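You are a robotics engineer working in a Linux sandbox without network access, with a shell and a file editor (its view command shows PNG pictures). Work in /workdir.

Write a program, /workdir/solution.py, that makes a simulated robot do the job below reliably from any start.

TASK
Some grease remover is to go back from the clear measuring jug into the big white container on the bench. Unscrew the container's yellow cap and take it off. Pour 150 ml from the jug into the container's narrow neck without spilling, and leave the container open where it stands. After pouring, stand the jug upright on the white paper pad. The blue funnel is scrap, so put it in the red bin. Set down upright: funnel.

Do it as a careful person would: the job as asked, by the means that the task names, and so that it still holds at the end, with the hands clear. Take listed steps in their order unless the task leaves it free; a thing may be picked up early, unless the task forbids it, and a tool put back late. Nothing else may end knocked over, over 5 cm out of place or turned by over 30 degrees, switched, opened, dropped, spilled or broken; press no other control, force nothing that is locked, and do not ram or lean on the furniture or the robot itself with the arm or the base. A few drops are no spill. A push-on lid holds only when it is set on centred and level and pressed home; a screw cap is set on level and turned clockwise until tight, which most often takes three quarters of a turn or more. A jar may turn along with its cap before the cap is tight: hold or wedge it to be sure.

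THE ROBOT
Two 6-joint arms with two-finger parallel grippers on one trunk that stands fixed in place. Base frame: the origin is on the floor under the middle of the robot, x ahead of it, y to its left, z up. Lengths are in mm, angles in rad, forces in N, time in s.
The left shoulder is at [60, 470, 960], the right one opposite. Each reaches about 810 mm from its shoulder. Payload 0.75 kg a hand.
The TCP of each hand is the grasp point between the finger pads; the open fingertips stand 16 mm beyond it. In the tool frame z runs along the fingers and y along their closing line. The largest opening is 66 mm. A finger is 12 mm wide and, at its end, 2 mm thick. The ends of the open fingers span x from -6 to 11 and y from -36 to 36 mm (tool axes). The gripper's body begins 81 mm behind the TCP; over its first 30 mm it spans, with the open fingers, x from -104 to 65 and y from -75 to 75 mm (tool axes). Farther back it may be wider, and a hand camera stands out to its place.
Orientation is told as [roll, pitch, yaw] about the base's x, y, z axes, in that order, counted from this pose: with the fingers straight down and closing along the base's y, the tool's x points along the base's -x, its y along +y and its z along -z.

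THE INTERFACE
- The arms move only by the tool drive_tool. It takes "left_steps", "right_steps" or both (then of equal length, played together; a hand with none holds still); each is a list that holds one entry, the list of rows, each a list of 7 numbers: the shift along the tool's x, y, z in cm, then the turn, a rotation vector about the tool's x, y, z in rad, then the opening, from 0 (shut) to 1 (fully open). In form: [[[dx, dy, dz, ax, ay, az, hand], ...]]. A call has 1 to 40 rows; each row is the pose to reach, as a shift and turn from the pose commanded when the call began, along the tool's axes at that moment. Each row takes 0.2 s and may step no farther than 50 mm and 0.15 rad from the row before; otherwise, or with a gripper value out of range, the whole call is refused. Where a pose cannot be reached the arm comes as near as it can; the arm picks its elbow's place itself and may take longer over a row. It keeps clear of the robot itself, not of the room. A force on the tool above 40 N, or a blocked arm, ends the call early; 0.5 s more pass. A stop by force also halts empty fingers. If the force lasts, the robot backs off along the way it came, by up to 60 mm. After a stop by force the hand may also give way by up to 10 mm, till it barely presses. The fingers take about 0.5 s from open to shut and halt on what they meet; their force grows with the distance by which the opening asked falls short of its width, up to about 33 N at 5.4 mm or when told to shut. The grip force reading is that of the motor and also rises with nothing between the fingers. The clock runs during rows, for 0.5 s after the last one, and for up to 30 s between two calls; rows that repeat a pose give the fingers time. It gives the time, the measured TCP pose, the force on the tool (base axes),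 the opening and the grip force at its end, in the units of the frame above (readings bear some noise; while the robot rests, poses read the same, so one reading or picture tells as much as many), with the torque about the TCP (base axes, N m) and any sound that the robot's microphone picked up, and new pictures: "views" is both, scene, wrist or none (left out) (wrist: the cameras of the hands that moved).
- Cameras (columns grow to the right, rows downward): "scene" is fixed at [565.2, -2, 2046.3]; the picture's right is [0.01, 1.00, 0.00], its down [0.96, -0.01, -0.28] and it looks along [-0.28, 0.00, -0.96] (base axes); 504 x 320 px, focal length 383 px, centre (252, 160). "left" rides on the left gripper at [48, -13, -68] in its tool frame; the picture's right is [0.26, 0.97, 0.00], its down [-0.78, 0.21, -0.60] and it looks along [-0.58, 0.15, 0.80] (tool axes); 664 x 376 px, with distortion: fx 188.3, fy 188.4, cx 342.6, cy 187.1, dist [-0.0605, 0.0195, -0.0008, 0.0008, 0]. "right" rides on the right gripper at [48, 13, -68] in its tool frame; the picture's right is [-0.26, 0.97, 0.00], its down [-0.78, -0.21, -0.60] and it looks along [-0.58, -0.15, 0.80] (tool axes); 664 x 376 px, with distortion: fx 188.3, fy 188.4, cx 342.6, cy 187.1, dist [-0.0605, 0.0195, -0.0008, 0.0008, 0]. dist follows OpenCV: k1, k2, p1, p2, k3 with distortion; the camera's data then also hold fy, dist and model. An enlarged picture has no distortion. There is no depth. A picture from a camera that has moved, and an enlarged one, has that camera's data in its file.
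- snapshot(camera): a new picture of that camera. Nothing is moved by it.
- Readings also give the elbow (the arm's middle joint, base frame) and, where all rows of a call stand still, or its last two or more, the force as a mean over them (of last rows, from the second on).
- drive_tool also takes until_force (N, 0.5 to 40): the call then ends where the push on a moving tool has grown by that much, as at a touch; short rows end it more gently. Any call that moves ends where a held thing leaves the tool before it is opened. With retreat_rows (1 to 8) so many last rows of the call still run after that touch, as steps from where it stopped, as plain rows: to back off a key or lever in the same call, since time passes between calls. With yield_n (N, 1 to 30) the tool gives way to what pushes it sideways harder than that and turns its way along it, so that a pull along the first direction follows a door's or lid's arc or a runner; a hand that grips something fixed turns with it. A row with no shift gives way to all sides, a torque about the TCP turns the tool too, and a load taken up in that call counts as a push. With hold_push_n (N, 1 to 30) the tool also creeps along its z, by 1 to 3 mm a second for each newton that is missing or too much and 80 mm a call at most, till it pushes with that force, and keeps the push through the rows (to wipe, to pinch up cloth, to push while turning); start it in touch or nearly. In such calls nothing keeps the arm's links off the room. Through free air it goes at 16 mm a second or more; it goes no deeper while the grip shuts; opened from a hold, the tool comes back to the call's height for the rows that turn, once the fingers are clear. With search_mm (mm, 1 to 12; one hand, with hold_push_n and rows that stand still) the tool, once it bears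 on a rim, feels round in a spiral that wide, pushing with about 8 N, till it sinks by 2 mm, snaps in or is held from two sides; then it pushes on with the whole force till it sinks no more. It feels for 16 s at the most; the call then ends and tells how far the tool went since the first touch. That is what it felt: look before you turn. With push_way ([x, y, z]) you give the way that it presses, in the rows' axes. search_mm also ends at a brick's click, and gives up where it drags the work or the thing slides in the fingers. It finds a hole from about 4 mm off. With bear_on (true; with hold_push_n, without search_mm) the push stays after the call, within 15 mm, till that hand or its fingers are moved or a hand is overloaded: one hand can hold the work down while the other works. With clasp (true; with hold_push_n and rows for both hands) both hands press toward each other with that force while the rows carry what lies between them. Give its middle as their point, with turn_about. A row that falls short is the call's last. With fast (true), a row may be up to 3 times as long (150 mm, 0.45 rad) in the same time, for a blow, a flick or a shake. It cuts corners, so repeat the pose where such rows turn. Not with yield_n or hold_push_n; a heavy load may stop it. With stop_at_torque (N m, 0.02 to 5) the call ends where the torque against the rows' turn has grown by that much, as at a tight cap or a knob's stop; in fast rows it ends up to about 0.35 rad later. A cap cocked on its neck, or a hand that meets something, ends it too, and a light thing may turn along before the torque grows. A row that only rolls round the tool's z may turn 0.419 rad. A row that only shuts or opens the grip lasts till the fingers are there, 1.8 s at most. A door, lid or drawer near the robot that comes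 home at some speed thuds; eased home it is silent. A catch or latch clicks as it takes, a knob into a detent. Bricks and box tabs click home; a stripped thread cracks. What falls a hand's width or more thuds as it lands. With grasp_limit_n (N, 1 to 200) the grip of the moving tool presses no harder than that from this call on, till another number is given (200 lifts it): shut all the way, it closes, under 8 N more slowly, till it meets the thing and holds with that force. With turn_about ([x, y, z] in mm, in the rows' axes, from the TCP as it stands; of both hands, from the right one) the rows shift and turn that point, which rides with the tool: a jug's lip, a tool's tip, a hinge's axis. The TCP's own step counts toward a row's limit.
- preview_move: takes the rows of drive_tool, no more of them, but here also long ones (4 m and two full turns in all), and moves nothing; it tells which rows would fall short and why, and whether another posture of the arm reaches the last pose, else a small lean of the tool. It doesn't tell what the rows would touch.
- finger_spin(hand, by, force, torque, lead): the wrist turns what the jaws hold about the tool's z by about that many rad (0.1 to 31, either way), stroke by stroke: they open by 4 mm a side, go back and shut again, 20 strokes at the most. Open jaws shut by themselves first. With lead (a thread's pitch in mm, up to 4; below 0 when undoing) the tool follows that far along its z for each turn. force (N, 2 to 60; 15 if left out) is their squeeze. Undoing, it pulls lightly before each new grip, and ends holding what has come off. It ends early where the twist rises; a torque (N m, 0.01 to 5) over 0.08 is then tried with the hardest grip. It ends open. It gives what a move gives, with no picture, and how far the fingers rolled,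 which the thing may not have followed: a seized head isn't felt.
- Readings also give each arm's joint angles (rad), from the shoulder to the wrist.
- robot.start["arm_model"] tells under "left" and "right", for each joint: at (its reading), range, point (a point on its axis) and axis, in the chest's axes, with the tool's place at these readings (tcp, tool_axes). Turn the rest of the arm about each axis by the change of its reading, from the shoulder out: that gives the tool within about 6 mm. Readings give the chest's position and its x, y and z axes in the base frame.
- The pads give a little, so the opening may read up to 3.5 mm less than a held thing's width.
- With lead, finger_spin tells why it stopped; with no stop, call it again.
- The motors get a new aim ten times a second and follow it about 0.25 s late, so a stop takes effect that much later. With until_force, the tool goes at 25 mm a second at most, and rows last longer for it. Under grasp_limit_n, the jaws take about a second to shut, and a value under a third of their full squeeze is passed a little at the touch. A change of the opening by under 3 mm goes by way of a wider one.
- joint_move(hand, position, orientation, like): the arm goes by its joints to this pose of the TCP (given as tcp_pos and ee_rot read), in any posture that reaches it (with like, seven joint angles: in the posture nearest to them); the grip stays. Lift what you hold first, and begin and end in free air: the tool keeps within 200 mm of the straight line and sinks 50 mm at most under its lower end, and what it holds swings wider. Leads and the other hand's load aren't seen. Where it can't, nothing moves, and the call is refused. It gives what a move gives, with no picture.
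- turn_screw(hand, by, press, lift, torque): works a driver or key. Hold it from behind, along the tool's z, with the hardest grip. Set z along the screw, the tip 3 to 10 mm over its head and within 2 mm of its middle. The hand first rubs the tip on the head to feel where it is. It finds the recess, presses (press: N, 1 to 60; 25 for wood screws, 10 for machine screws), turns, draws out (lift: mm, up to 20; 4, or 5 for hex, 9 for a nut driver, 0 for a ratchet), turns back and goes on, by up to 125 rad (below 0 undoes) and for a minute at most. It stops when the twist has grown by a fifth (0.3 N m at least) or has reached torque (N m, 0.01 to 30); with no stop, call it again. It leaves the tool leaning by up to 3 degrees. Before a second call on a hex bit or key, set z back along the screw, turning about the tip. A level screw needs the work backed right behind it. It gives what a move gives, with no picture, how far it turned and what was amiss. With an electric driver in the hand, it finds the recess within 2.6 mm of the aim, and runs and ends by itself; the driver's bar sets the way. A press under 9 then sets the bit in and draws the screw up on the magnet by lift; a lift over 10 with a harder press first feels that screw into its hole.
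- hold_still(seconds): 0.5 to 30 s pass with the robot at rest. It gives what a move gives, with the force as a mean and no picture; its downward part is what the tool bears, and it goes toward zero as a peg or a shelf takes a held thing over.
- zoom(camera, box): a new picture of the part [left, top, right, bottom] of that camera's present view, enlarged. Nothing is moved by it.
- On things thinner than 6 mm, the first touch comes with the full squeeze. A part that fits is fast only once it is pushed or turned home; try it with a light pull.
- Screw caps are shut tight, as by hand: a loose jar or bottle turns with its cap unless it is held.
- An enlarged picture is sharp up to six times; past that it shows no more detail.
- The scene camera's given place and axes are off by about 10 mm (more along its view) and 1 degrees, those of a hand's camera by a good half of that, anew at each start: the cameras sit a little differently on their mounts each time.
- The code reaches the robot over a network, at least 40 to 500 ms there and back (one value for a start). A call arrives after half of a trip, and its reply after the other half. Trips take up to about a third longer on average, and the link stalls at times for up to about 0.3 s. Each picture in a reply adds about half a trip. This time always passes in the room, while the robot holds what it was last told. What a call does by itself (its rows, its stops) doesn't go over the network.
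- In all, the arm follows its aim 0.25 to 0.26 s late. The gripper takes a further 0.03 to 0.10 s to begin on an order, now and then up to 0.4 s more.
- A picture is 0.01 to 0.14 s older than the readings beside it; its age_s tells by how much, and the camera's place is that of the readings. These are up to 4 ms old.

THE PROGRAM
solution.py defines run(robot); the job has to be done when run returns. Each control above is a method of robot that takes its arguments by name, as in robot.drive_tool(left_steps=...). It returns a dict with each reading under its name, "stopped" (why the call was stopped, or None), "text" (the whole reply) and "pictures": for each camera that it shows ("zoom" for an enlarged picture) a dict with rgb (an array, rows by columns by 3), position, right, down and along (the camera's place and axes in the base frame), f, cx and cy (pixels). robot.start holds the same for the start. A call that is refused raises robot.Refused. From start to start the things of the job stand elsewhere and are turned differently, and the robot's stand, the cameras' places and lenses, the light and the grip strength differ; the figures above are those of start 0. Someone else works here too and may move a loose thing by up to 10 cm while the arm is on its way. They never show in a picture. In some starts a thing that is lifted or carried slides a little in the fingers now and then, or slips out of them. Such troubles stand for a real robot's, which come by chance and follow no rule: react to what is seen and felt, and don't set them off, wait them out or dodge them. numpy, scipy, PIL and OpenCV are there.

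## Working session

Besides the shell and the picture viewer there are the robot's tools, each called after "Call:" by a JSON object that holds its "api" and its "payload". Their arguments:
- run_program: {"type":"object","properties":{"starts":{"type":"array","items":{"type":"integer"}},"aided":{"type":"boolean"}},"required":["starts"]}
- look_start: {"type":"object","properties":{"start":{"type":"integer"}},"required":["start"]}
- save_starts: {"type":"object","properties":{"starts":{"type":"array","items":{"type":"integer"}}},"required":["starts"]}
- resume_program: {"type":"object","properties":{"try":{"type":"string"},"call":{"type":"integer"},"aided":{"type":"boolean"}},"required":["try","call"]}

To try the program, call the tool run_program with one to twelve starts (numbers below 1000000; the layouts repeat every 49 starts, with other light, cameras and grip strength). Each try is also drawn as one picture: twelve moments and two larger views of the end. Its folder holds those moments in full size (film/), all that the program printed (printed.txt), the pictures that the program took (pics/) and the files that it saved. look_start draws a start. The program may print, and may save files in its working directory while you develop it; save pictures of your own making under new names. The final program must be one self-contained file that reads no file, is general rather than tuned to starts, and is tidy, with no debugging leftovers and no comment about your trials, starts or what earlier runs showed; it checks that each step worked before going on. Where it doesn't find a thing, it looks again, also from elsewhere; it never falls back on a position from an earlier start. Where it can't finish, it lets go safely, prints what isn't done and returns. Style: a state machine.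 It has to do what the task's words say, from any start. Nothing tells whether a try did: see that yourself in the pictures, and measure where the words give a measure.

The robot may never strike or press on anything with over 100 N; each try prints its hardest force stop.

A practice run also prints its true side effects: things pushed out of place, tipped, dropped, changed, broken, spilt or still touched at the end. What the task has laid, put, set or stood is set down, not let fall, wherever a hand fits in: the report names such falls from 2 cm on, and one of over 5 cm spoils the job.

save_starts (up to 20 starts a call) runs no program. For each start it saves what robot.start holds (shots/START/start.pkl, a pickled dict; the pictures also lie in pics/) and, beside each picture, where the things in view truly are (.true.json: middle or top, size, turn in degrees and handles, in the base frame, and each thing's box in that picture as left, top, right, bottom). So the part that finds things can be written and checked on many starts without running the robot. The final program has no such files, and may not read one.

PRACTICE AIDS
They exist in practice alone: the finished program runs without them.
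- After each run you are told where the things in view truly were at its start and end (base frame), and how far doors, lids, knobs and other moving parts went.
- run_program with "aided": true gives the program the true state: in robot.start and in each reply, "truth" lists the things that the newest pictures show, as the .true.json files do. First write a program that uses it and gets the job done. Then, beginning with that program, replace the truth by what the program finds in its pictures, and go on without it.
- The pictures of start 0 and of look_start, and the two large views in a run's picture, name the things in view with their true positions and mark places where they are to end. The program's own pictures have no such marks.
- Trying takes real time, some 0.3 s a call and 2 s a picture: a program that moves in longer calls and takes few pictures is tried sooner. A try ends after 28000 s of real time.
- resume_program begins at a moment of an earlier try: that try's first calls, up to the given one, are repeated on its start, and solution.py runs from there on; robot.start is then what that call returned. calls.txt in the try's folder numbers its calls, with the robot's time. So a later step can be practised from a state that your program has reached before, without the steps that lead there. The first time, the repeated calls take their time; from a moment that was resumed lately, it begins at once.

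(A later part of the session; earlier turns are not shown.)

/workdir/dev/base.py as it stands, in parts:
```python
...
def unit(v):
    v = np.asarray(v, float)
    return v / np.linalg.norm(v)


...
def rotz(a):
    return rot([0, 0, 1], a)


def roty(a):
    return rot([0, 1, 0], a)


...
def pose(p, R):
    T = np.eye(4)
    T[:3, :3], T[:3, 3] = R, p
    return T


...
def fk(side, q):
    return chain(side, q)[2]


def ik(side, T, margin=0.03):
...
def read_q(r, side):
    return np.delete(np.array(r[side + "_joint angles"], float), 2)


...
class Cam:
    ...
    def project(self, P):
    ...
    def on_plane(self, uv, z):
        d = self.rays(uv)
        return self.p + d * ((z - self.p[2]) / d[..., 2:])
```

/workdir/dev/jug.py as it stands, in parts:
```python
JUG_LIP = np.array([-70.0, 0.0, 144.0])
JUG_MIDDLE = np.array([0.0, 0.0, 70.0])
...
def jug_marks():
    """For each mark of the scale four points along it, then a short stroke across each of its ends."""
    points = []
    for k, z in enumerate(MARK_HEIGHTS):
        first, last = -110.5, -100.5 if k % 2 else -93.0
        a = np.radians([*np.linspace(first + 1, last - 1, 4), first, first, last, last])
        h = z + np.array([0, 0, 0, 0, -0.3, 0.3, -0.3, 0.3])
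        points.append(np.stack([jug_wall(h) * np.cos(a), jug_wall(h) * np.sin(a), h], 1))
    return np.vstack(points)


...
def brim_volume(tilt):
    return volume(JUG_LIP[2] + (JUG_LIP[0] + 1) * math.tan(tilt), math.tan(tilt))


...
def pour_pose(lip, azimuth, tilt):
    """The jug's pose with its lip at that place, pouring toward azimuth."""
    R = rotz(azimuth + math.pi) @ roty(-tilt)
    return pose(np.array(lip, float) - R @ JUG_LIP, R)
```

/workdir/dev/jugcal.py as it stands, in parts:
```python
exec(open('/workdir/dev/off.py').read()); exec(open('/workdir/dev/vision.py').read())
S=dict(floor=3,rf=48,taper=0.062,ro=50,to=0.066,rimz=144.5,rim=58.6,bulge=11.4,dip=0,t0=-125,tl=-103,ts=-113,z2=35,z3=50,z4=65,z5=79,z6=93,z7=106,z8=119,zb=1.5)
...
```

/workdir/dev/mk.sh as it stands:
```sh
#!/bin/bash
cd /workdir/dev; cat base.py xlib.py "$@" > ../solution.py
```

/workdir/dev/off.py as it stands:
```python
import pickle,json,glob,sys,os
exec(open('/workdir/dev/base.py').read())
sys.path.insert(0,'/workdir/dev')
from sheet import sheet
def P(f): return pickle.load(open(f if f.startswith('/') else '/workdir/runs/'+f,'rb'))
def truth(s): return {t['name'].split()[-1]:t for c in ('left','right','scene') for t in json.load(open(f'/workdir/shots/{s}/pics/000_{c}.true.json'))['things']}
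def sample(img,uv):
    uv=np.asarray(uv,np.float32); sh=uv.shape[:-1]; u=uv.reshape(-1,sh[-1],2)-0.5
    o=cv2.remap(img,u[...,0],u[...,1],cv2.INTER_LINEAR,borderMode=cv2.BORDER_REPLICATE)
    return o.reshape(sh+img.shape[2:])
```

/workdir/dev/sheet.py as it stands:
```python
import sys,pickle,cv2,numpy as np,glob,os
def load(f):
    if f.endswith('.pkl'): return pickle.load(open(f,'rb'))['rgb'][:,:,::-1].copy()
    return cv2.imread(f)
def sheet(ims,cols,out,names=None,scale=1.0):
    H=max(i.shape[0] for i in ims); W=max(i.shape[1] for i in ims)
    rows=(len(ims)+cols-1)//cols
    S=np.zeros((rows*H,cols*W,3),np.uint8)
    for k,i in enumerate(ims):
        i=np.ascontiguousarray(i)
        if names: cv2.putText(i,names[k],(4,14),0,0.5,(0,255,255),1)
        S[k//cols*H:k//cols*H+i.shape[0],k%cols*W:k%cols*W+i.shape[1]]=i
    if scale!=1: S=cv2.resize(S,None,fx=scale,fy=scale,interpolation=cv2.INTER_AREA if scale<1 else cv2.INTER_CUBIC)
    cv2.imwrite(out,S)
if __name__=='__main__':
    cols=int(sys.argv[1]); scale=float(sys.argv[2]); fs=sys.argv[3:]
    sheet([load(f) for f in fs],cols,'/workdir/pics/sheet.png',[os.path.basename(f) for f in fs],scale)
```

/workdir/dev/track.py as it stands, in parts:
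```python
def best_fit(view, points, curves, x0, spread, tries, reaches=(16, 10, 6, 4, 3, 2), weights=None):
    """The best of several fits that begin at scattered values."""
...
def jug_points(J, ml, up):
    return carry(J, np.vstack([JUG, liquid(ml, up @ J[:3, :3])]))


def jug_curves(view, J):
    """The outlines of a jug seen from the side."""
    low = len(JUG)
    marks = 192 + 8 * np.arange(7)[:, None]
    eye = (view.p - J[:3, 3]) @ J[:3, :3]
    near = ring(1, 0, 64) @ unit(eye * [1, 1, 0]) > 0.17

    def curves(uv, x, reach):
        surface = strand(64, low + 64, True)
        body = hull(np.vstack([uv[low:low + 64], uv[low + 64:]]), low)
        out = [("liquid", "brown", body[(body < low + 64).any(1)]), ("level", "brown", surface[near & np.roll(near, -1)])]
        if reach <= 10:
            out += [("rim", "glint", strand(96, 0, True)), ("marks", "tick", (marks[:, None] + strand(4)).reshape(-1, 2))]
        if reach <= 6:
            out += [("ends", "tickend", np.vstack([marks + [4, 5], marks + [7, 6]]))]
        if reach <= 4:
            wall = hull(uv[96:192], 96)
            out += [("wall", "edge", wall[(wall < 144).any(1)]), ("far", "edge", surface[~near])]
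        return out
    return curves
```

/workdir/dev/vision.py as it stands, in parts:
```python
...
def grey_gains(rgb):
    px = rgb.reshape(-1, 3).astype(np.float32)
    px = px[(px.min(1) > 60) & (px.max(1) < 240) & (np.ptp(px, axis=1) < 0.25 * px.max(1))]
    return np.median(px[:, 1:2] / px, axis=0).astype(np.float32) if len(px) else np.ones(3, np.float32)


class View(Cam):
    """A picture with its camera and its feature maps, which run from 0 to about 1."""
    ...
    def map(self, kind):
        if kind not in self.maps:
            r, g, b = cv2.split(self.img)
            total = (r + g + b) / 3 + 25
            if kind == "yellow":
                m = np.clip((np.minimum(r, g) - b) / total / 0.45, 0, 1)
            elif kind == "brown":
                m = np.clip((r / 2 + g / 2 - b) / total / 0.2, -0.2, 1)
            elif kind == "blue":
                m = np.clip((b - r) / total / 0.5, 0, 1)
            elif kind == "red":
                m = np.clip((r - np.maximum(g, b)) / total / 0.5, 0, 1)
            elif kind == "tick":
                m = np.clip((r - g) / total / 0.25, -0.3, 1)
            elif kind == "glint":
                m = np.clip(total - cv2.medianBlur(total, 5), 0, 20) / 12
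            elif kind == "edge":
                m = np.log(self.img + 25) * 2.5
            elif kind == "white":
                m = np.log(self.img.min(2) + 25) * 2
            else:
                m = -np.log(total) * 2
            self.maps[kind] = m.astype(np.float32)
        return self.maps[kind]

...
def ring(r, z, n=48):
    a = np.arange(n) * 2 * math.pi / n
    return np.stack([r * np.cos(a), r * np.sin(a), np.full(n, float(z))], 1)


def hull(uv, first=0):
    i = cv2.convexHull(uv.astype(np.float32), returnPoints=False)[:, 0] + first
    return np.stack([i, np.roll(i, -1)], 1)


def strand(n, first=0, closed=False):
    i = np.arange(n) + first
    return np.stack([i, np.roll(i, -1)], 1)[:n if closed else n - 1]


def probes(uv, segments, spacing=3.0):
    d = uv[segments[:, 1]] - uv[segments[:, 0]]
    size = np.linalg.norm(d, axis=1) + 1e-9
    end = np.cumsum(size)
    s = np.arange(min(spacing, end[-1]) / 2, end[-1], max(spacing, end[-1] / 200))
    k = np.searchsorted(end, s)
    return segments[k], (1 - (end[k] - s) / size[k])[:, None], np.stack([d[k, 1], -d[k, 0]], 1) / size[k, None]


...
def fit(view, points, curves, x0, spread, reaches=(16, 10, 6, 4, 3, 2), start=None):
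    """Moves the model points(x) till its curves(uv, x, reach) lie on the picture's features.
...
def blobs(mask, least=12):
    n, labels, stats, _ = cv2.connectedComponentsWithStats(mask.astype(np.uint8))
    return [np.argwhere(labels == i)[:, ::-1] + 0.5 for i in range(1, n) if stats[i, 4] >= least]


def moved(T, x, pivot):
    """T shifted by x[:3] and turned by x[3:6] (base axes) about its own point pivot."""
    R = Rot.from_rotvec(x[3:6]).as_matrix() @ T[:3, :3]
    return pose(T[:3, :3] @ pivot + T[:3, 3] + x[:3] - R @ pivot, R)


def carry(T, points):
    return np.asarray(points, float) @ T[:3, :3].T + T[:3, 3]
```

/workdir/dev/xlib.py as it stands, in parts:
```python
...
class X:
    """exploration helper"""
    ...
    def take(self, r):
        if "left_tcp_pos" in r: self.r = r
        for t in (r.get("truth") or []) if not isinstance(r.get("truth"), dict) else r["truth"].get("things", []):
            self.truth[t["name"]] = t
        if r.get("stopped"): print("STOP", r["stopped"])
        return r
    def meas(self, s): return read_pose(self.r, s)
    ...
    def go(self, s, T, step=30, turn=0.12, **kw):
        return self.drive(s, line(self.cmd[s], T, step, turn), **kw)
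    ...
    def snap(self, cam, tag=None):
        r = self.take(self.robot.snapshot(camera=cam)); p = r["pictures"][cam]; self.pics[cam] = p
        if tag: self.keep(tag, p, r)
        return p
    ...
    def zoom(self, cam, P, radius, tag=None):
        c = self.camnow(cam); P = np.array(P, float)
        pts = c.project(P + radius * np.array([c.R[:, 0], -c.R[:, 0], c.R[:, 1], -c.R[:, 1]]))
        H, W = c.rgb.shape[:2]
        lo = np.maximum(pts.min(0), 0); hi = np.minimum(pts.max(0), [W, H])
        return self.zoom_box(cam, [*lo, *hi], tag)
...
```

View /workdir/pics/sheet.png

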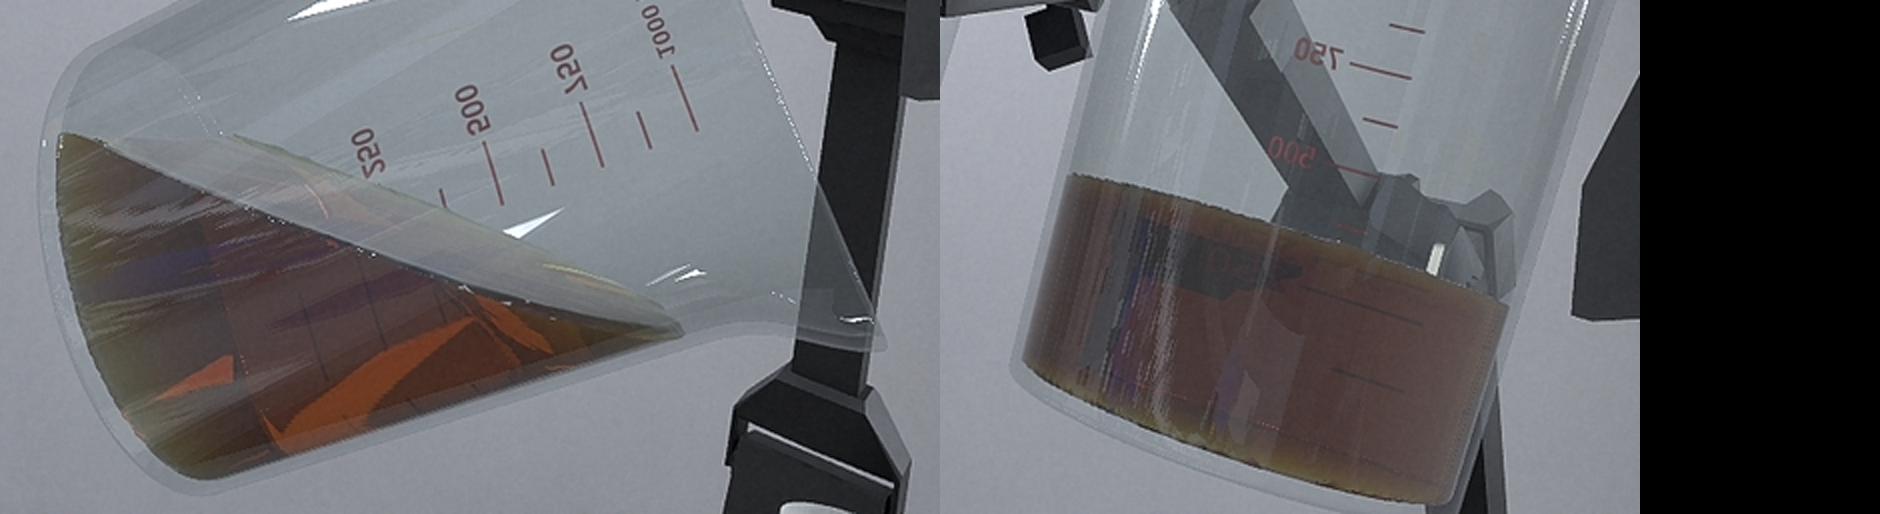

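```bash
cd /workdir/dev; python3 - <<'E'
s=open('vision.py').read()
s=s.replace('''            elif kind == "blue":''','''            elif kind == "liquid":
                m = 0.35 * self.map("brown") - 0.9 * np.log(b + 25)
            elif kind == "blue":''')
s=s.replace('''elif kind == "tick":
                m =''','''elif kind in ("tick", "tick end"):
                m =''')
s=s.replace('''    s = np.arange(min(spacing, end[-1]) / 2, end[-1], max(spacing, end[-1] / 200))''','''    count = int(np.clip(end[-1] / spacing, min(len(segments), 12), 160))
    s = (np.arange(count) + 0.5) * end[-1] / count''')
s=s.replace('''    if kind == "edge":
        resp =''','''    if kind == "tick end":
        resp = 2 * np.abs(resp)
    if kind == "edge":
        resp =''')
open('vision.py','w').write(s)
s=open('jug.py').read()
s=s.replace("then a short stroke across each of its ends","then a short stroke across its end").replace("first, first, last, last]","first, first]").replace("[0, 0, 0, 0, -0.3, 0.3, -0.3, 0.3]","[0, 0, 0, 0, -0.3, 0.3]")
open('jug.py','w').write(s)
s=open('track.py').read()
s=s.replace("192 + 8 *","192 + 6 *").replace('("ends", "tickend", np.vstack([marks + [4, 5], marks + [7, 6]]))','("ends", "tick end", marks + [4, 5])').replace('"brown"','"liquid"')
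open('track.py','w').write(s)
E
cat > tj.py <<'E'
exec(open('/workdir/dev/off.py').read())
for f in ('vision','jug','track'): exec(open('/workdir/dev/%s.py'%f).read())
np.set_printoptions(suppress=True,linewidth=200)
import time
def overlay(v,pts,curves,x,flip=True):
    im=v.rgb[:,:,::-1].copy(); uv=v.project(pts)
    for (n,k,sg),col in zip(curves(uv,x,2),[(0,255,0),(0,255,255),(255,0,255),(255,255,0),(0,0,255),(255,128,0),(255,255,255),(0,128,255)]*2):
        if not len(sg): continue
        seg,t,_=probes(uv,sg,6); c=uv[seg[:,0]]*(1-t)+uv[seg[:,1]]*t
        for p in c:
            if np.abs(p).max()<3000: cv2.circle(im,tuple(((p-.5)*16).astype(int)),12,col,-1,cv2.LINE_AA,4)
    return cv2.rotate(im,cv2.ROTATE_180) if flip else im
def trueJ(d):
    t=[o for o in d['truth'] if o['name'].endswith('jug')][0]; R=rotz(math.radians(t['yaw']-4*t['tilt']/50))@roty(-math.radians(t['tilt']))
    return pose(np.array(t['centre'])-R@[14,0,72.5],R),t
if __name__=='__main__':
  G=grey_gains(P('014_start2/l_full.pkl')['rgb']); ims=[]
  for f in ['014_start2/l_'+n for n in ('0_165','30_160','45_177','52_179')]+['012_start2/l_25','012_start2/l_45','013_start2/v95_15','013_start2/v95_30']:
    d=P(f+'.pkl'); v=View(d,G); J,t=trueJ(d)
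    pts=lambda x: jug_points(moved(J,x,JUG_MIDDLE),x[6],unit([x[7],x[8],1])); cv=jug_curves(v,J); t0=time.time()
    x,q=best_fit(v,pts,cv,[0,0,0,0,0,0,320,0,0],np.array([12,12,12,.06,.06,.06,50,.06,.06]),12,(30,16,10,10,6,6,4,3,2),{'ends':.3,'far':.3})
    K=moved(J,x,JUG_MIDDLE); up=unit([x[7],x[8],1])
    print(f,x[:3].round(1),np.degrees(x[3:6]).round(1),'ml',x[6].round(1),np.degrees(x[7:]).round(1),'tilt',round(math.degrees(math.acos(up@K[:3,2])),1),t['tilt'],{k:round(a,2) for k,a in q.items()},round(time.time()-t0,1))
    ims.append(overlay(v,pts(x),cv,x))
  sheet(ims[:4],2,'/workdir/pics/sheet.png')
E
python3 tj.py
```

```text
014_start2/l_0_165 [-10.3   4.6   0.7] [-3.4  1.3 -4.2] ml 308.1 [-2.3  1.5] tilt 3.0 3 {'ends': 0.71, 'far': 0.08, 'level': 0.75, 'liquid': 0.51, 'marks': 0.73, 'rim': 0.21, 'wall': 0.75} 0.7
014_start2/l_30_160 [-9.8  3.   0.6] [-4.4 -0.1 -3.5] ml 301.5 [-2.2  0.7] tilt 30.6 31 {'ends': 0.29, 'far': 0.42, 'level': 0.68, 'liquid': 0.52, 'marks': 0.85, 'rim': 0.38, 'wall': 0.79} 0.7
014_start2/l_45_177 [-9.5  2.3  1.3] [-3.9 -0.1 -3.9] ml 309.2 [-1.8  1.2] tilt 45.6 46 {'ends': 0.71, 'far': 0.43, 'level': 0.69, 'liquid': 0.49, 'marks': 0.79, 'rim': 0.57, 'wall': 0.78} 0.8
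014_start2/l_52_179 [-9.6  1.3  1. ] [-3.9 -0.3 -4.5] ml 306.2 [-2.4  1.9] tilt 51.9 53 {'ends': 0.57, 'far': 0.21, 'level': 0.64, 'liquid': 0.56, 'marks': 0.79, 'rim': 0.74, 'wall': 0.73} 0.8
012_start2/l_25 [-7.1  0.3  1.2] [-1.9 -1.7 -1.4] ml 308.6 [-2.2  1.4] tilt 34.8 35 {'ends': 0.57, 'far': 0.65, 'level': 0.8, 'liquid': 0.43, 'marks': 0.84, 'rim': 0.47, 'wall': 0.73} 0.8
012_start2/l_45 [-7.1  0.3  1.4] [-4.5 -1.  -5.3] ml 307.3 [-2.5  1.5] tilt 52.9 53 {'ends': 0.71, 'far': 0.33, 'level': 0.67, 'liquid': 0.52, 'marks': 0.8, 'rim': 0.51, 'wall': 0.85} 0.8
013_start2/v95_15 [-3.  -4.6  0.8] [-3.  -1.6 -4.6] ml 290.8 [-2.6 -1.3] tilt 54.1 53 {'ends': 0.61, 'far': 0.33, 'level': 0.23, 'liquid': 0.15, 'marks': 0.73, 'rim': 0.5, 'wall': 0.41} 0.8
013_start2/v95_30 [-0.9 -0.8  1.5] [-2.5 -1.8 -4.7] ml 299.4 [-2.2 -1.7] tilt 54.6 53 {'ends': 0.71, 'far': 0.24, 'level': 0.15, 'liquid': 0.43, 'marks': 0.8, 'rim': 0.51, 'wall': 0.46} 0.8
```

```bash
cd /workdir/dev; cat >> track.py <<'E'


NECK = np.vstack([ring(22, 0), ring(22, -9)])


def neck_curves(uv, x, reach):
    side = hull(uv)
    return [("mouth", "edge", strand(48, 0, True)), ("sides", "edge", side[(side < 48).sum(1) == 1])]
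E
cat > tn.py <<'E'
__name__='x'; exec(open('/workdir/dev/tj.py').read())
G=grey_gains(P('014_start2/l_full.pkl')['rgb']); ims=[]
for f in ['014_start2/l_neck','012_start2/l_45','012_start2/l_52','012_start2/l_25']:
    d=P(f+'.pkl'); v=View(d,G); N=pose([307,48,1083],np.eye(3))
    pts=lambda x: carry(moved(N,x,np.zeros(3)),NECK); t0=time.time()
    x,q=best_fit(v,pts,neck_curves,[0,0,0,0,0,0],np.array([12,12,12,.05,.05,0]),30,(16,10,6,4,3,2),{'sides':.5})
    print(f,x[:3].round(1),np.degrees(x[3:6]).round(1),q,round(time.time()-t0,1))
    c=v.project(N[:3,3]+x[:3]).astype(int); o=overlay(v,pts(x),neck_curves,x,False); w=int(v.f[0]/7)
    ims.append(cv2.rotate(cv2.resize(o[max(0,c[1]-w//2):c[1]+w//2,max(0,c[0]-w):c[0]+w],None,fx=400/w,fy=400/w,interpolation=cv2.INTER_CUBIC),cv2.ROTATE_180))
sheet(ims,2,'/workdir/pics/sheet.png')
E
python3 tn.py
```

```text
014_start2/l_neck [  3.1  -1.  -13.7] [-0.9 -2.2  0. ] {'mouth': 0.060060031712055206, 'sides': 0.512590765953064} 0.3
012_start2/l_45 [ -1.4  -2.6 -16.3] [ 0.5 -1.3  0. ] {'mouth': 0.3745996057987213, 'sides': 0.30361509323120117} 0.2
012_start2/l_52 [ -2.7  -1.  -16.4] [-1.  -2.8  0. ] {'mouth': 0.5027081966400146, 'sides': 0.1666666716337204} 0.2
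012_start2/l_25 [ 1.   2.3 -2.6] [-4.7 -0.   0. ] {'mouth': 0.21839578449726105, 'sides': 0.5} 0.2
```

View /workdir/pics/sheet.png

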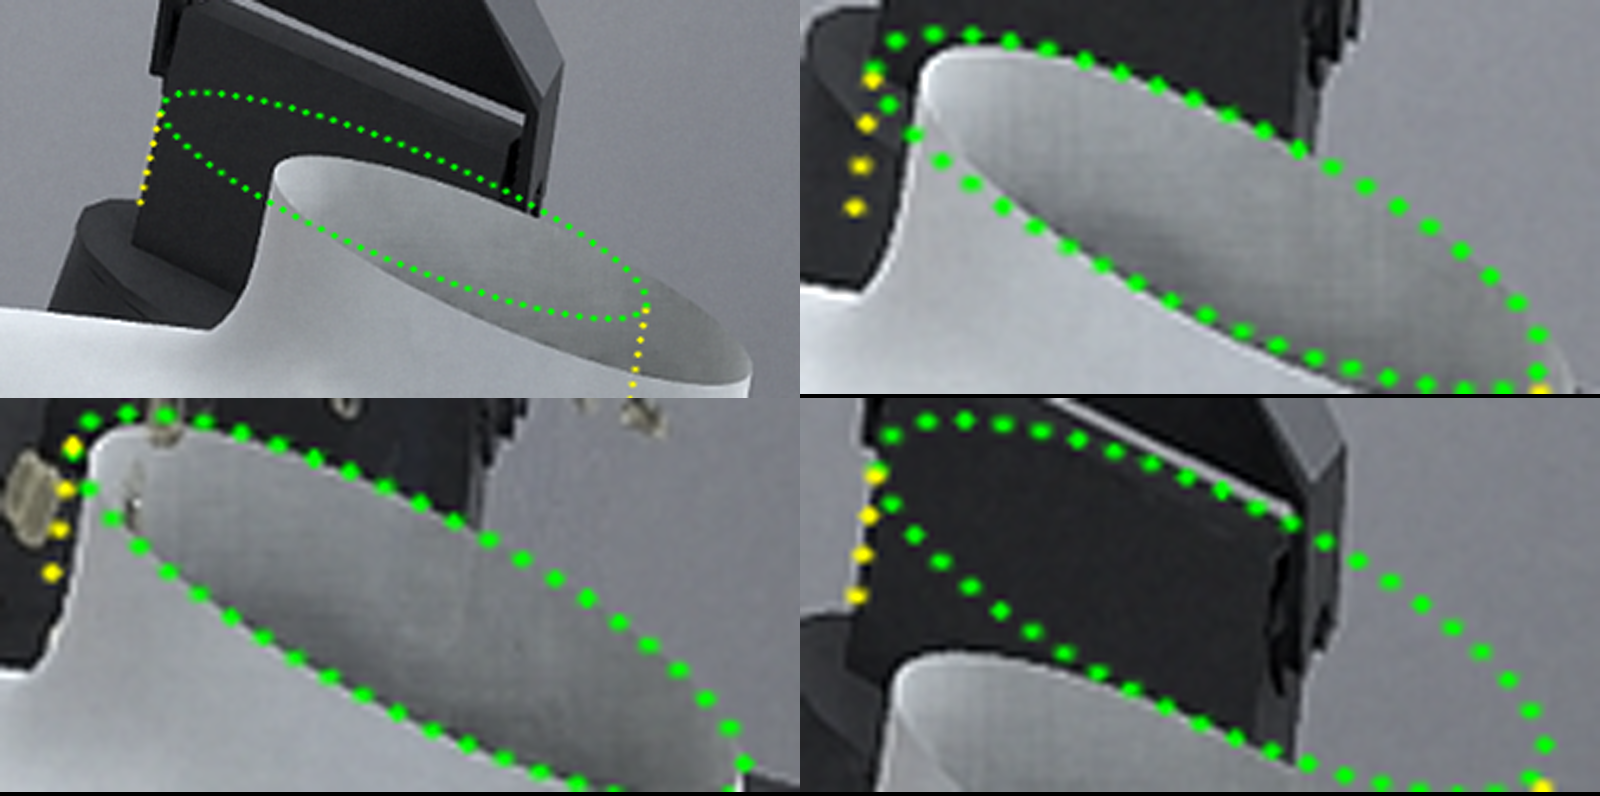

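```bash
cd /workdir/dev; sed -i 's/ring(22, 0), ring(22, -9)/ring(20.5, 0), ring(20.8, -8)/' track.py; sed -i 's/307,48,1083/300,49,1066/; s/30,(16/60,(16/' tn.py; cat >> tn.py <<'E'
d=P('014_start2/s_neck.pkl'); v=View(d,np.ones(3,np.float32))
for z in (1066,1083):
    b=min(blobs(v.img.max(2)<70,500),key=lambda b:np.linalg.norm(b.mean(0)-v.project([307,48,z]))); c=v.on_plane(b.mean(0),z)
    x,q=fit(v,lambda x:ring(x[2],z)+[x[0],x[1],0],lambda uv,x,r:[('m','dark',hull(uv))],[c[0],c[1],20],[5,5,3]); print(z,x,q)
E
python3 tn.py
```

```text
014_start2/l_neck [5.1 8.8 2.8] [-1.4 -1.9  0. ] {'mouth': 0.8023806214332581, 'sides': 0.5862069129943848} 0.7
012_start2/l_45 [8.9 6.9 3.4] [-1.3 -2.2  0. ] {'mouth': 0.8119194507598877, 'sides': 0.5} 0.5
012_start2/l_52 [8.8 6.6 3.2] [-1.3 -2.3  0. ] {'mouth': 0.80826735496521, 'sides': 0.5} 0.5
012_start2/l_25 [9.1 6.8 3.6] [-1.3 -2.2  0. ] {'mouth': 0.8476915955543518, 'sides': 0.5625} 0.5
1066 [323.80998717  23.15321262  20.80588567] {'m': 0.7910447716712952}
1083 [322.02193928  25.16831866  20.45682486] {'m': 0.7629629373550415}
```

View /workdir/pics/sheet.png

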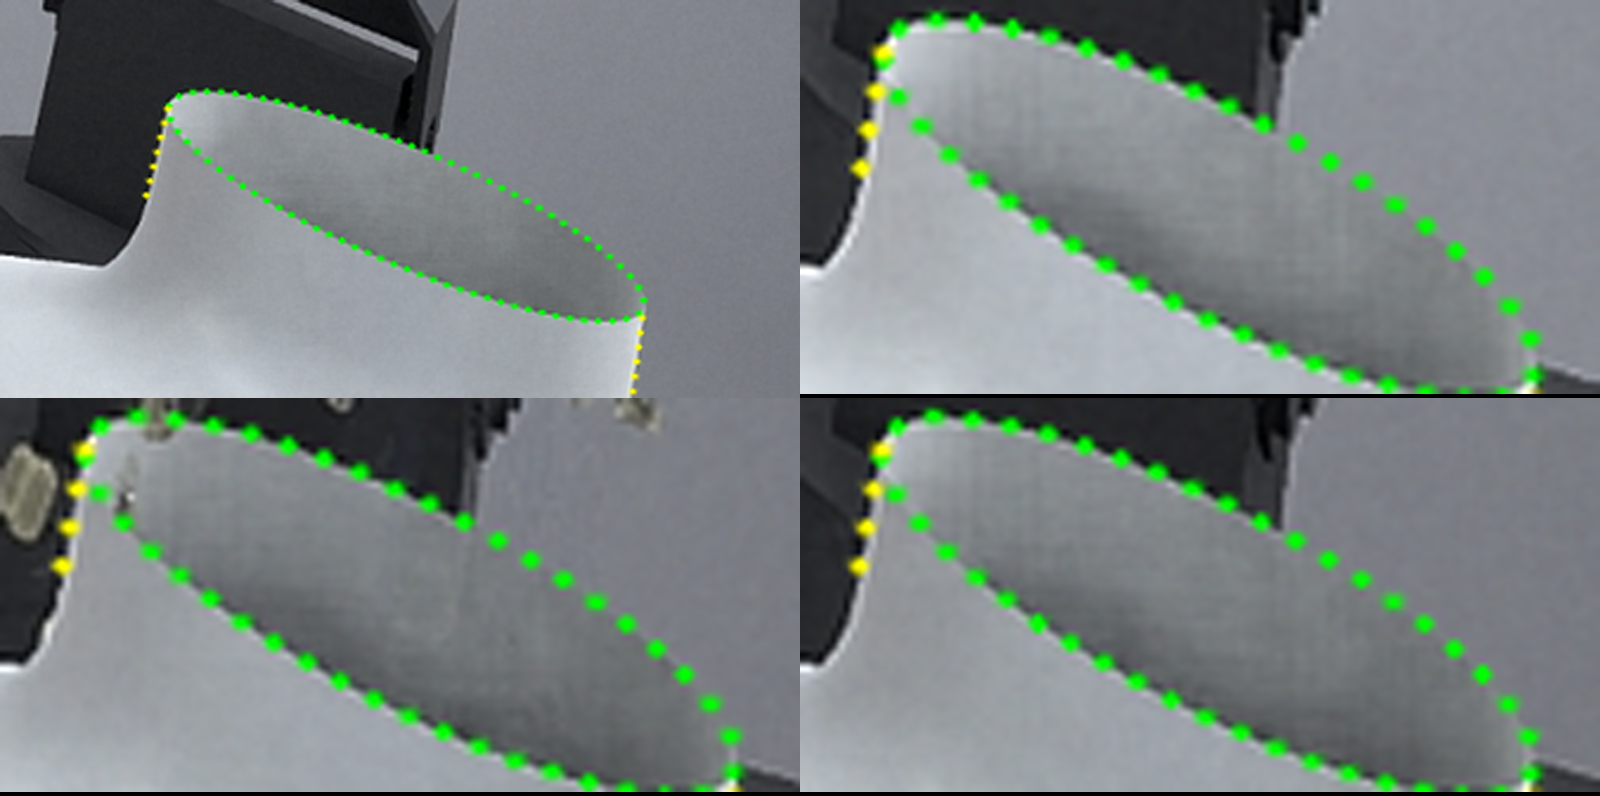

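```bash
cd /workdir/dev; sed -i 's/ring(20.5, 0), ring(20.8, -8)/ring(21, 0), ring(21.3, -8)/' track.py; tail -1 ../runs/014_start2/printed.txt | cut -c1-20; cat > pourlib.py <<'E'

class Pour:
    def __init__(self, x, neck, psi, G):
        self.x = x; self.neck = np.array(neck, float); self.psi = psi; self.G = G; self.ml = 307; self.C = np.eye(4)
        self.gains = grey_gains(x.snap("left")["rgb"]); x.snap("scene")
    def see_neck(self):
        v = View(self.x.zoom("left", self.neck, 45, "neck"), self.gains); N = pose(self.neck, np.eye(3))
        p, q = best_fit(v, lambda p: carry(moved(N, p, np.zeros(3)), NECK), neck_curves, [0] * 6, np.array([12, 12, 12, .05, .05, 0]), 60, weights={"sides": .5})
        self.C = moved(N, p, np.zeros(3)) @ np.linalg.inv(N); print("neck", p.round(2), q)
    def see(self, tag, tries=3):
        J = self.C @ self.x.meas("right") @ np.linalg.inv(self.G); up = self.C[:3, 2]
        v = View(self.x.zoom("left", carry(J, [-25, 0, 65]), 75, tag), self.gains)
        pts = lambda p: jug_points(moved(J, p, JUG_MIDDLE), p[6], unit(up + [p[7], p[8], 0]))
        s = 1 if tries > 5 else 0.4
        p, q = best_fit(v, pts, jug_curves(v, J), [0, 0, 0, 0, 0, 0, self.ml, 0, 0], np.array([12 * s] * 3 + [.06 * s] * 3 + [30, .005, .005]), tries, (30, 16, 10, 10, 6, 6, 4, 3, 2)[0 if tries > 5 else 1:], {"ends": .3, "far": .3})
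        self.J = np.linalg.inv(self.C) @ moved(J, p, JUG_MIDDLE); self.G = np.linalg.inv(self.J) @ self.x.meas("right"); self.ml = p[6]
        self.tilt = math.acos(self.J[2, 2]); self.e = (carry(self.J, JUG_LIP) - self.neck) @ rotz(self.psi)
        print(tag, "t%.1f" % self.x.r["clock"], "lip", self.e.round(1), "tilt %.2f" % math.degrees(self.tilt), "ml %.1f" % self.ml, "brim %.0f" % brim_volume(self.tilt), "roll %.1f" % math.degrees(self.J[2, 1]), "q %.2f" % sum(q.values()), "F %.0f" % np.linalg.norm(self.x.r["right_ft_force"]))
    def step(self, off, tilt, n=2, sp=0.02):
        x = self.x; s = "right"; T = pour_pose(self.neck + rotz(self.psi) @ off, self.psi, math.radians(tilt)) @ self.G
        qof = lambda T: min(ik(s, T, 0), key=lambda q: np.abs(q - read_q(x.r, s)).sum())
        for k in range(n):
            if k and np.linalg.norm(T[:3, 3] - x.meas(s)[:3, 3]) < 2: break
            x.go(s, fk(s, qof(x.cmd[s]) + qof(T) - read_q(x.r, s)), step=5, turn=sp)
E
python3 - <<'E'
l=open('/workdir/runs/014_start2/printed.txt').read().strip().split('\n')[-1]
G,q=l[2:].split(' q ')
open('/workdir/dev/e11.py','w').write('''
def run(robot):
    np.set_printoptions(suppress=True)
    x = X(robot); x.hand["right"] = 0.0; x.cmd["right"] = fk("right", %s)
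    p = Pour(x, [307, 48, 1066], math.radians(160), np.array(%s))
    p.see_neck(); p.see("a", 12)
    p.psi = math.radians(172)
    p.step([-5, 0, 30], 50); p.see("b"); p.step([-5, 0, 30], 50); p.see("c")
    for z in (24, 18, 12, 7, 2, -3):
        p.step([-5, 0, z], 50, 1); p.see("z%%d" %% z)
        if z in (12, -3): x.zoom("left", p.neck, 45, "n%%d" %% z)
    x.zoom("scene", p.neck, 60, "s")
    print(p.G.tolist(), min(ik("right", x.cmd["right"], 0), key=lambda q: np.abs(q - read_q(x.r, "right")).sum()).tolist())
'''%(q,G))
E
./mk.sh vision.py jug.py track.py pourlib.py e11.py
```

```text
G [[-0.0680541534153
```

Call:
{"api": "resume_program", "payload": {"try": "014_start2", "call": 29, "aided": true}}

```text
start 2: the program ran to its end; ended at 75 s after 25 calls; force stops 8, the hardest at 40 N; side effects: degreaser was pushed out of place; degreaser is still touched; degreaser/cap is still touched; picture: runs/015_start2/film.png
truly, at the start (base frame, mm): grease remover container middle [309.0, 50.0, 941.0], turned 90.0 degrees; measuring jug middle [309.0, -240.0, 872.0], turned -90.0 degrees; inspection pad middle [522.0, -287.0, 804.0], turned -95.0 degrees; funnel middle [337.0, 340.0, 862.0], turned 154.0 degrees; reject bin top [464.0, 10.0, 804.0], turned 0.0 degrees; steel ring middle [607.0, 490.0, 893.0], turned -20.0 degrees; air valve middle [592.0, -450.0, 860.0], turned to 0.0 degrees (shut 0.0, open 90.0); lid middle [309.0, 50.0, 1075.0], turned 90.0 degrees
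truly, at the end (base frame, mm): grease remover container middle [333.0, 54.0, 955.0], turned 107.0 degrees; measuring jug middle [309.0, -240.0, 872.0], turned -90.0 degrees; inspection pad middle [522.0, -287.0, 804.0], turned -95.0 degrees; funnel middle [337.0, 340.0, 862.0], turned 154.0 degrees; reject bin top [469.0, 12.0, 812.0], turned 0.0 degrees; lid middle [344.0, 80.0, 1089.0], turned -58.0 degrees; reject bin middle [476.0, 12.0, 870.0], turned 0.0 degrees; height gauge lever middle [608.0, 7.0, 938.0], turned to -0.0 degrees (shut 0.0, open 60.0); gauge platen middle [610.0, 50.0, 838.0], slid to -0.0 (shut 0.0, open 55.0); height gauge middle [630.0, 50.0, 905.0], turned -90.0 degrees; tool drawer middle [403.0, -130.0, 687.0], slid to 0.0 (shut 0.0, open 360.0); rubber stamp middle [629.0, -95.0, 839.0], turned -90.0 degrees
truly, parts that move: air valve turns from 0 (shut) to 90 (open) degrees: 0 at the start, 0 to 0 on the way, 0 at the end; height gauge lever turns from 0 (shut) to 60 (open) degrees: -0 at the start, -0 to -0 on the way, -0 at the end; gauge platen slides from 0 (shut) to 55 (open) mm: -0 at the start, -0 to -0 on the way, -0 at the end; tool drawer slides from 0 (shut) to 360 (open) mm: 0 at the start, 0 to 0 on the way, 0 at the end
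he stop); the commanded pose is now the measured one
STOP stopped in row 31 (right hand): the arm was blocked; the commanded pose is now the measured one
b t53.6 lip [ 132.6 -117.    22.8] tilt 18.46 ml 322.2 brim 1003 roll 0.6 q 0.52 F 2
STOP stopped in row 12 (right hand): the arm was blocked; the commanded pose is now the measured one
STOP stopped in row 11 (right hand): the force on the tool passed its limit at 40 N (the readings are from after the stop); the commanded pose is now the measured one
c t59.5 lip [142.9 -88.9  22. ] tilt 18.87 ml 314.7 brim 998 roll -1.1 q 0.50 F 14
STOP stopped in row 8 (right hand): the force on the tool passed its limit at 40 N (the readings are from after the stop); the commanded pose is now the measured one
z24 t61.9 lip [143.4 -85.5  23.2] tilt 18.52 ml 294.3 brim 1002 roll -2.1 q 0.50 F 17
STOP stopped in row 8 (right hand): the force on the tool passed its limit at 40 N (the readings are from after the stop); the commanded pose is now the measured one
z18 t64.3 lip [143.5 -78.3  24.2] tilt 17.02 ml 300.1 brim 1022 roll -2.5 q 0.41 F 16
STOP stopped in row 9 (right hand): the force on the tool passed its limit at 40 N (the readings are from after the stop); the commanded pose is now the measured one
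z12 t66.9 lip [142.5 -75.7  24.7] tilt 15.95 ml 334.8 brim 1035 roll -1.9 q 0.52 F 13
STOP stopped in row 8 (right hand): the force on the tool passed its limit at 40 N (the readings are from after the stop); the commanded pose is now the measured one
z7 t69.4 lip [143.  -71.2  25.4] tilt 15.00 ml 337.6 brim 1047 roll -1.9 q 0.55 F 14
STOP stopped in row 9 (right hand): the force on the tool passed its limit at 40 N (the readings are from after the stop); the commanded pose is now the measured one
z2 t72.0 lip [145.2 -66.5  25. ] tilt 15.35 ml 347.6 brim 1043 roll -1.9 q 0.63 F 16
STOP stopped in row 10 (right hand): the force on the tool passed its limit at 40 N (the readings are from after the stop); the commanded pose is now the measured one
z-3 t74.9 lip [144.7 -66.   26.2] tilt 14.90 ml 358.4 brim 1049 roll -1.2 q 0.39 F 7
[[0.018045889666400427, -0.9963519327605236, -0.08340966341207613, 100.04327225962209], [-0.665018171143319, -0.07425566170908367, 0.7431264554255493, 11.035996926818086], [-0.7466091198983202, 0.04205856379518546, -0.6639321496178223, 98.2250805770343], [0.0, 0.0, 0.0, 1.0]] [1.1068313479919012, 0.3933116695134196, 1.135499748608517, -0.03807262573753267, 0.7890663638076854, -0.2425604060032547]
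```

```bash
cd /workdir; tail -2 runs/014_start2/calls.txt
```

```text
155 180.2 s snapshot
156 180.3 s zoom
```

Call:
{"api": "resume_program", "payload": {"try": "014_start2", "call": 156, "aided": true}}

```text
start 2: the program ran to its end; ended at 199 s after 24 calls; force stops 4, the hardest at 40 N; side effects: jug tipped; jug is still touched; something was spilt; picture: runs/016_start2/film.png
truly, at the start (base frame, mm): grease remover container middle [309.0, 50.0, 941.0], turned 90.0 degrees; measuring jug middle [309.0, -240.0, 872.0], turned -90.0 degrees; inspection pad middle [522.0, -287.0, 804.0], turned -95.0 degrees; funnel middle [337.0, 340.0, 862.0], turned 154.0 degrees; reject bin top [464.0, 10.0, 804.0], turned 0.0 degrees; steel ring middle [607.0, 490.0, 893.0], turned -20.0 degrees; air valve middle [592.0, -450.0, 860.0], turned to 0.0 degrees (shut 0.0, open 90.0); lid middle [309.0, 50.0, 1075.0], turned 90.0 degrees
truly, at the end (base frame, mm): grease remover container middle [292.0, 48.0, 945.0], turned 94.0 degrees; measuring jug middle [412.0, 41.0, 1087.0], turned -4.0 degrees; inspection pad middle [522.0, -287.0, 804.0], turned -95.0 degrees; funnel middle [337.0, 340.0, 862.0], turned 154.0 degrees; height gauge lever middle [607.0, 7.0, 938.0], turned to -0.0 degrees (shut 0.0, open 60.0); reject bin middle [464.0, 10.0, 862.0], turned 0.0 degrees; height gauge middle [629.0, 50.0, 905.0], turned -90.0 degrees; gauge platen middle [609.0, 50.0, 838.0], slid to -0.0 (shut 0.0, open 55.0); rubber stamp middle [629.0, -95.0, 839.0], turned -90.0 degrees; steel ring middle [607.0, 490.0, 893.0], turned -20.0 degrees; steel ring middle [695.0, 490.0, 893.0], turned -65.0 degrees
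truly, parts that move: air valve turns from 0 (shut) to 90 (open) degrees: 0 at the start, 0 to 0 on the way, 0 at the end; height gauge lever turns from 0 (shut) to 60 (open) degrees: -0 at the start, -0 to -0 on the way, -0 at the end; gauge platen slides from 0 (shut) to 55 (open) mm: -0 at the start, -0 to -0 on the way, -0 at the end; gauge start button slides from 0 (shut) to 4 (open) mm: -0 at the start, -0 to -0 on the way, -0 at the end; mastering button slides from 0 (shut) to 4 (open) mm: -0 at the start, -0 to -0 on the way, -0 at the end; reset button slides from 0 (shut) to 4 (open) mm: -0 at the start, -0 to -0 on the way, -0 at the end
neck [-5.08  4.78  1.04 -0.02 -0.03  0.  ] {'mouth': 0.8319107294082642, 'sides': 0.6000000238418579}
a t180.3 lip [-8.1 -3.4 36.8] tilt 52.61 ml 303.2 brim 415 roll -3.1 q 4.07 F 30
b t187.6 lip [-4.8 -0.2 32. ] tilt 51.14 ml 309.1 brim 450 roll 0.5 q 3.84 F 22
c t188.9 lip [-5.3  1.3 29. ] tilt 49.86 ml 298.8 brim 480 roll 0.1 q 3.95 F 32
z24 t190.0 lip [-7.7 -1.5 26.2] tilt 49.62 ml 306.6 brim 486 roll 0.3 q 3.37 F 10
z18 t191.2 lip [-8.4 -2.1 23.3] tilt 46.05 ml 307.6 brim 565 roll 0.1 q 3.45 F 29
z12 t192.9 lip [-8.6 -2.8 22.8] tilt 47.10 ml 306.0 brim 543 roll 1.6 q 3.71 F 30
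z7 t194.7 lip [ 1.1 -1.9 25. ] tilt 45.62 ml 314.0 brim 574 roll 1.7 q 3.53 F 27
z2 t196.7 lip [-2.5 -2.9 24. ] tilt 46.96 ml 307.1 brim 546 roll 1.8 q 3.74 F 29
z-3 t198.3 lip [ 3.6 -1.8 -3.3] tilt 50.64 ml 309.3 brim 462 roll 0.8 q 3.36 F 20
[[0.12433649538125073, -0.9896724954996066, -0.07133573836366378, 93.52944512572321], [-0.5099731367136003, -0.12541010506811354, 0.850999239351773, 14.56994571486834], [-0.8511567633208352, -0.06943095274001168, -0.5202994397986752, 88.70840081291146], [0.0, 0.0, 0.0, 1.0]] [0.8899937502743848, 0.3866495723450544, 1.1804716249643132, 0.3736260713377649, 0.4691129821190757, -1.5433671671635827]
```

```bash
cd /workdir; python3 - <<'E'
exec(open('/workdir/dev/off.py').read())
fs=['c','z18','z2','z-3','n12','n-3']
sheet([cv2.rotate(P('016_start2/%s.pkl'%f)['rgb'][:,:,::-1],cv2.ROTATE_180) for f in fs],3,'/workdir/pics/sheet.png',fs,0.8)
for f in fs[:4]:
    d=P('016_start2/%s.pkl'%f); r=d['reading']; print(f,r['right_tcp_pos'],d['cmd']['right'][:3,3].round(1),r['right_ft_force'],r['right_joint angles'],[(t['centre'],t['tilt']) for t in d['truth'] if t['name'][-3:] in('jug','ner')])
E
grep -c STOP runs/016_start2/printed.txt; tail -26 runs/016_start2/calls.txt | tr '\n' ';'
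```

```text
c [462.7, 40.4, 1185.0] [ 463.    40.8 1186.1] [-19.4, -19.3, -17.4] [0.824, 0.436, 0.0, 0.929, 0.414, 0.698, -1.281] [([307.0, 48.0, 941.0], 0), ([421.0, 36.0, 1117.0], 50)]
z18 [470.7, 38.7, 1168.6] [ 459.4   40.9 1174. ] [21.8, 15.6, 12.1] [0.817, 0.436, 0.0, 0.981, 0.421, 0.644, -1.278] [([307.0, 48.0, 941.0], 0), ([425.0, 36.0, 1105.0], 46)]
z2 [461.9, 37.2, 1171.8] [ 443.7   50.  1152.2] [21.6, 8.7, 17.6] [0.848, 0.374, 0.0, 1.105, 0.365, 0.503, -1.386] [([304.0, 48.0, 943.0], 1), ([419.0, 36.0, 1107.0], 47)]
z-3 [450.7, 45.4, 1154.3] [ 441.5   53.3 1133.1] [12.1, 7.2, 14.3] [0.871, 0.37, 0.0, 1.166, 0.393, 0.454, -1.489] [([292.0, 48.0, 945.0], 5), ([412.0, 40.0, 1087.0], 51)]
0
155 180.2 s snapshot;156 180.3 s zoom;157 180.4 s snapshot;158 180.6 s snapshot;159 180.8 s zoom;160 181.6 s zoom;161 186.0 s drive_tool;162 187.6 s drive_tool;163 187.7 s zoom;164 188.9 s drive_tool;165 189.0 s zoom;166 190.0 s drive_tool;167 190.0 s zoom;168 191.2 s drive_tool;169 191.3 s zoom;170 192.9 s drive_tool;171 192.9 s zoom;172 193.2 s zoom;173 194.7 s drive_tool;174 194.8 s zoom;175 196.7 s drive_tool;176 196.7 s zoom;177 198.3 s drive_tool;178 198.6 s zoom;179 198.9 s zoom;180 199.0 s zoom;
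```

View /workdir/pics/sheet.png

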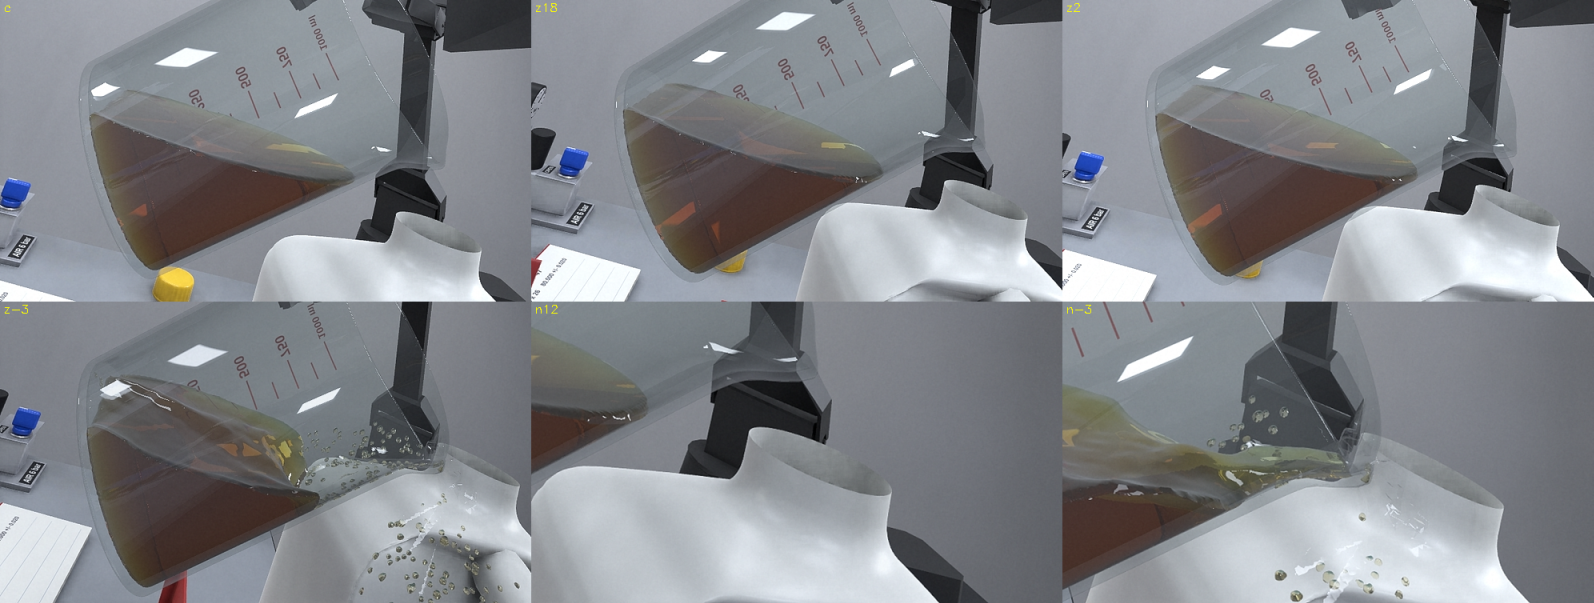

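```bash
cd /workdir/dev; python3 - <<'E'
exec(open('/workdir/dev/off.py').read())
d=P('016_start2/c.pkl'); l=open('/workdir/runs/014_start2/printed.txt').read().strip().split('\n')[-1]; G,q=l[2:].split(' q ')
open('/workdir/dev/e12.py','w').write('''
def run(robot):
    np.set_printoptions(suppress=True)
    x = X(robot); x.hand["right"] = 0.0; x.cmd["right"] = np.array(%s)
    p = Pour(x, [307, 48, 1066], math.radians(172), np.array(%s))
    p.see_neck(); p.see("a", 12)
    for t in (53, 55, 56, 57, 58, 59, 60, 61, 62, 63, 64, 65):
        p.step([-5, 0, 31], t, 1); p.see("t%%d_0" %% t)
        if t > 55:
            if t in (58, 60, 63): x.zoom("left", p.neck + [0, 0, 15], 45, "n%%d" %% t); x.zoom("scene", p.neck, 70, "s%%d" %% t)
            x.take(robot.hold_still(seconds=2.0)); p.see("t%%d_1" %% t)
    for k in range(2):
        x.take(robot.hold_still(seconds=5.0)); p.see("w%%d" %% k)
    p.step([-5, 0, 33], 58, 1); x.take(robot.hold_still(seconds=3.0)); p.see("back")
    x.zoom("scene", p.neck, 140, "s")
'''%(d['cmd']['right'].tolist(),G))
E
./mk.sh vision.py jug.py track.py pourlib.py e12.py
```

```text
(no output)
```

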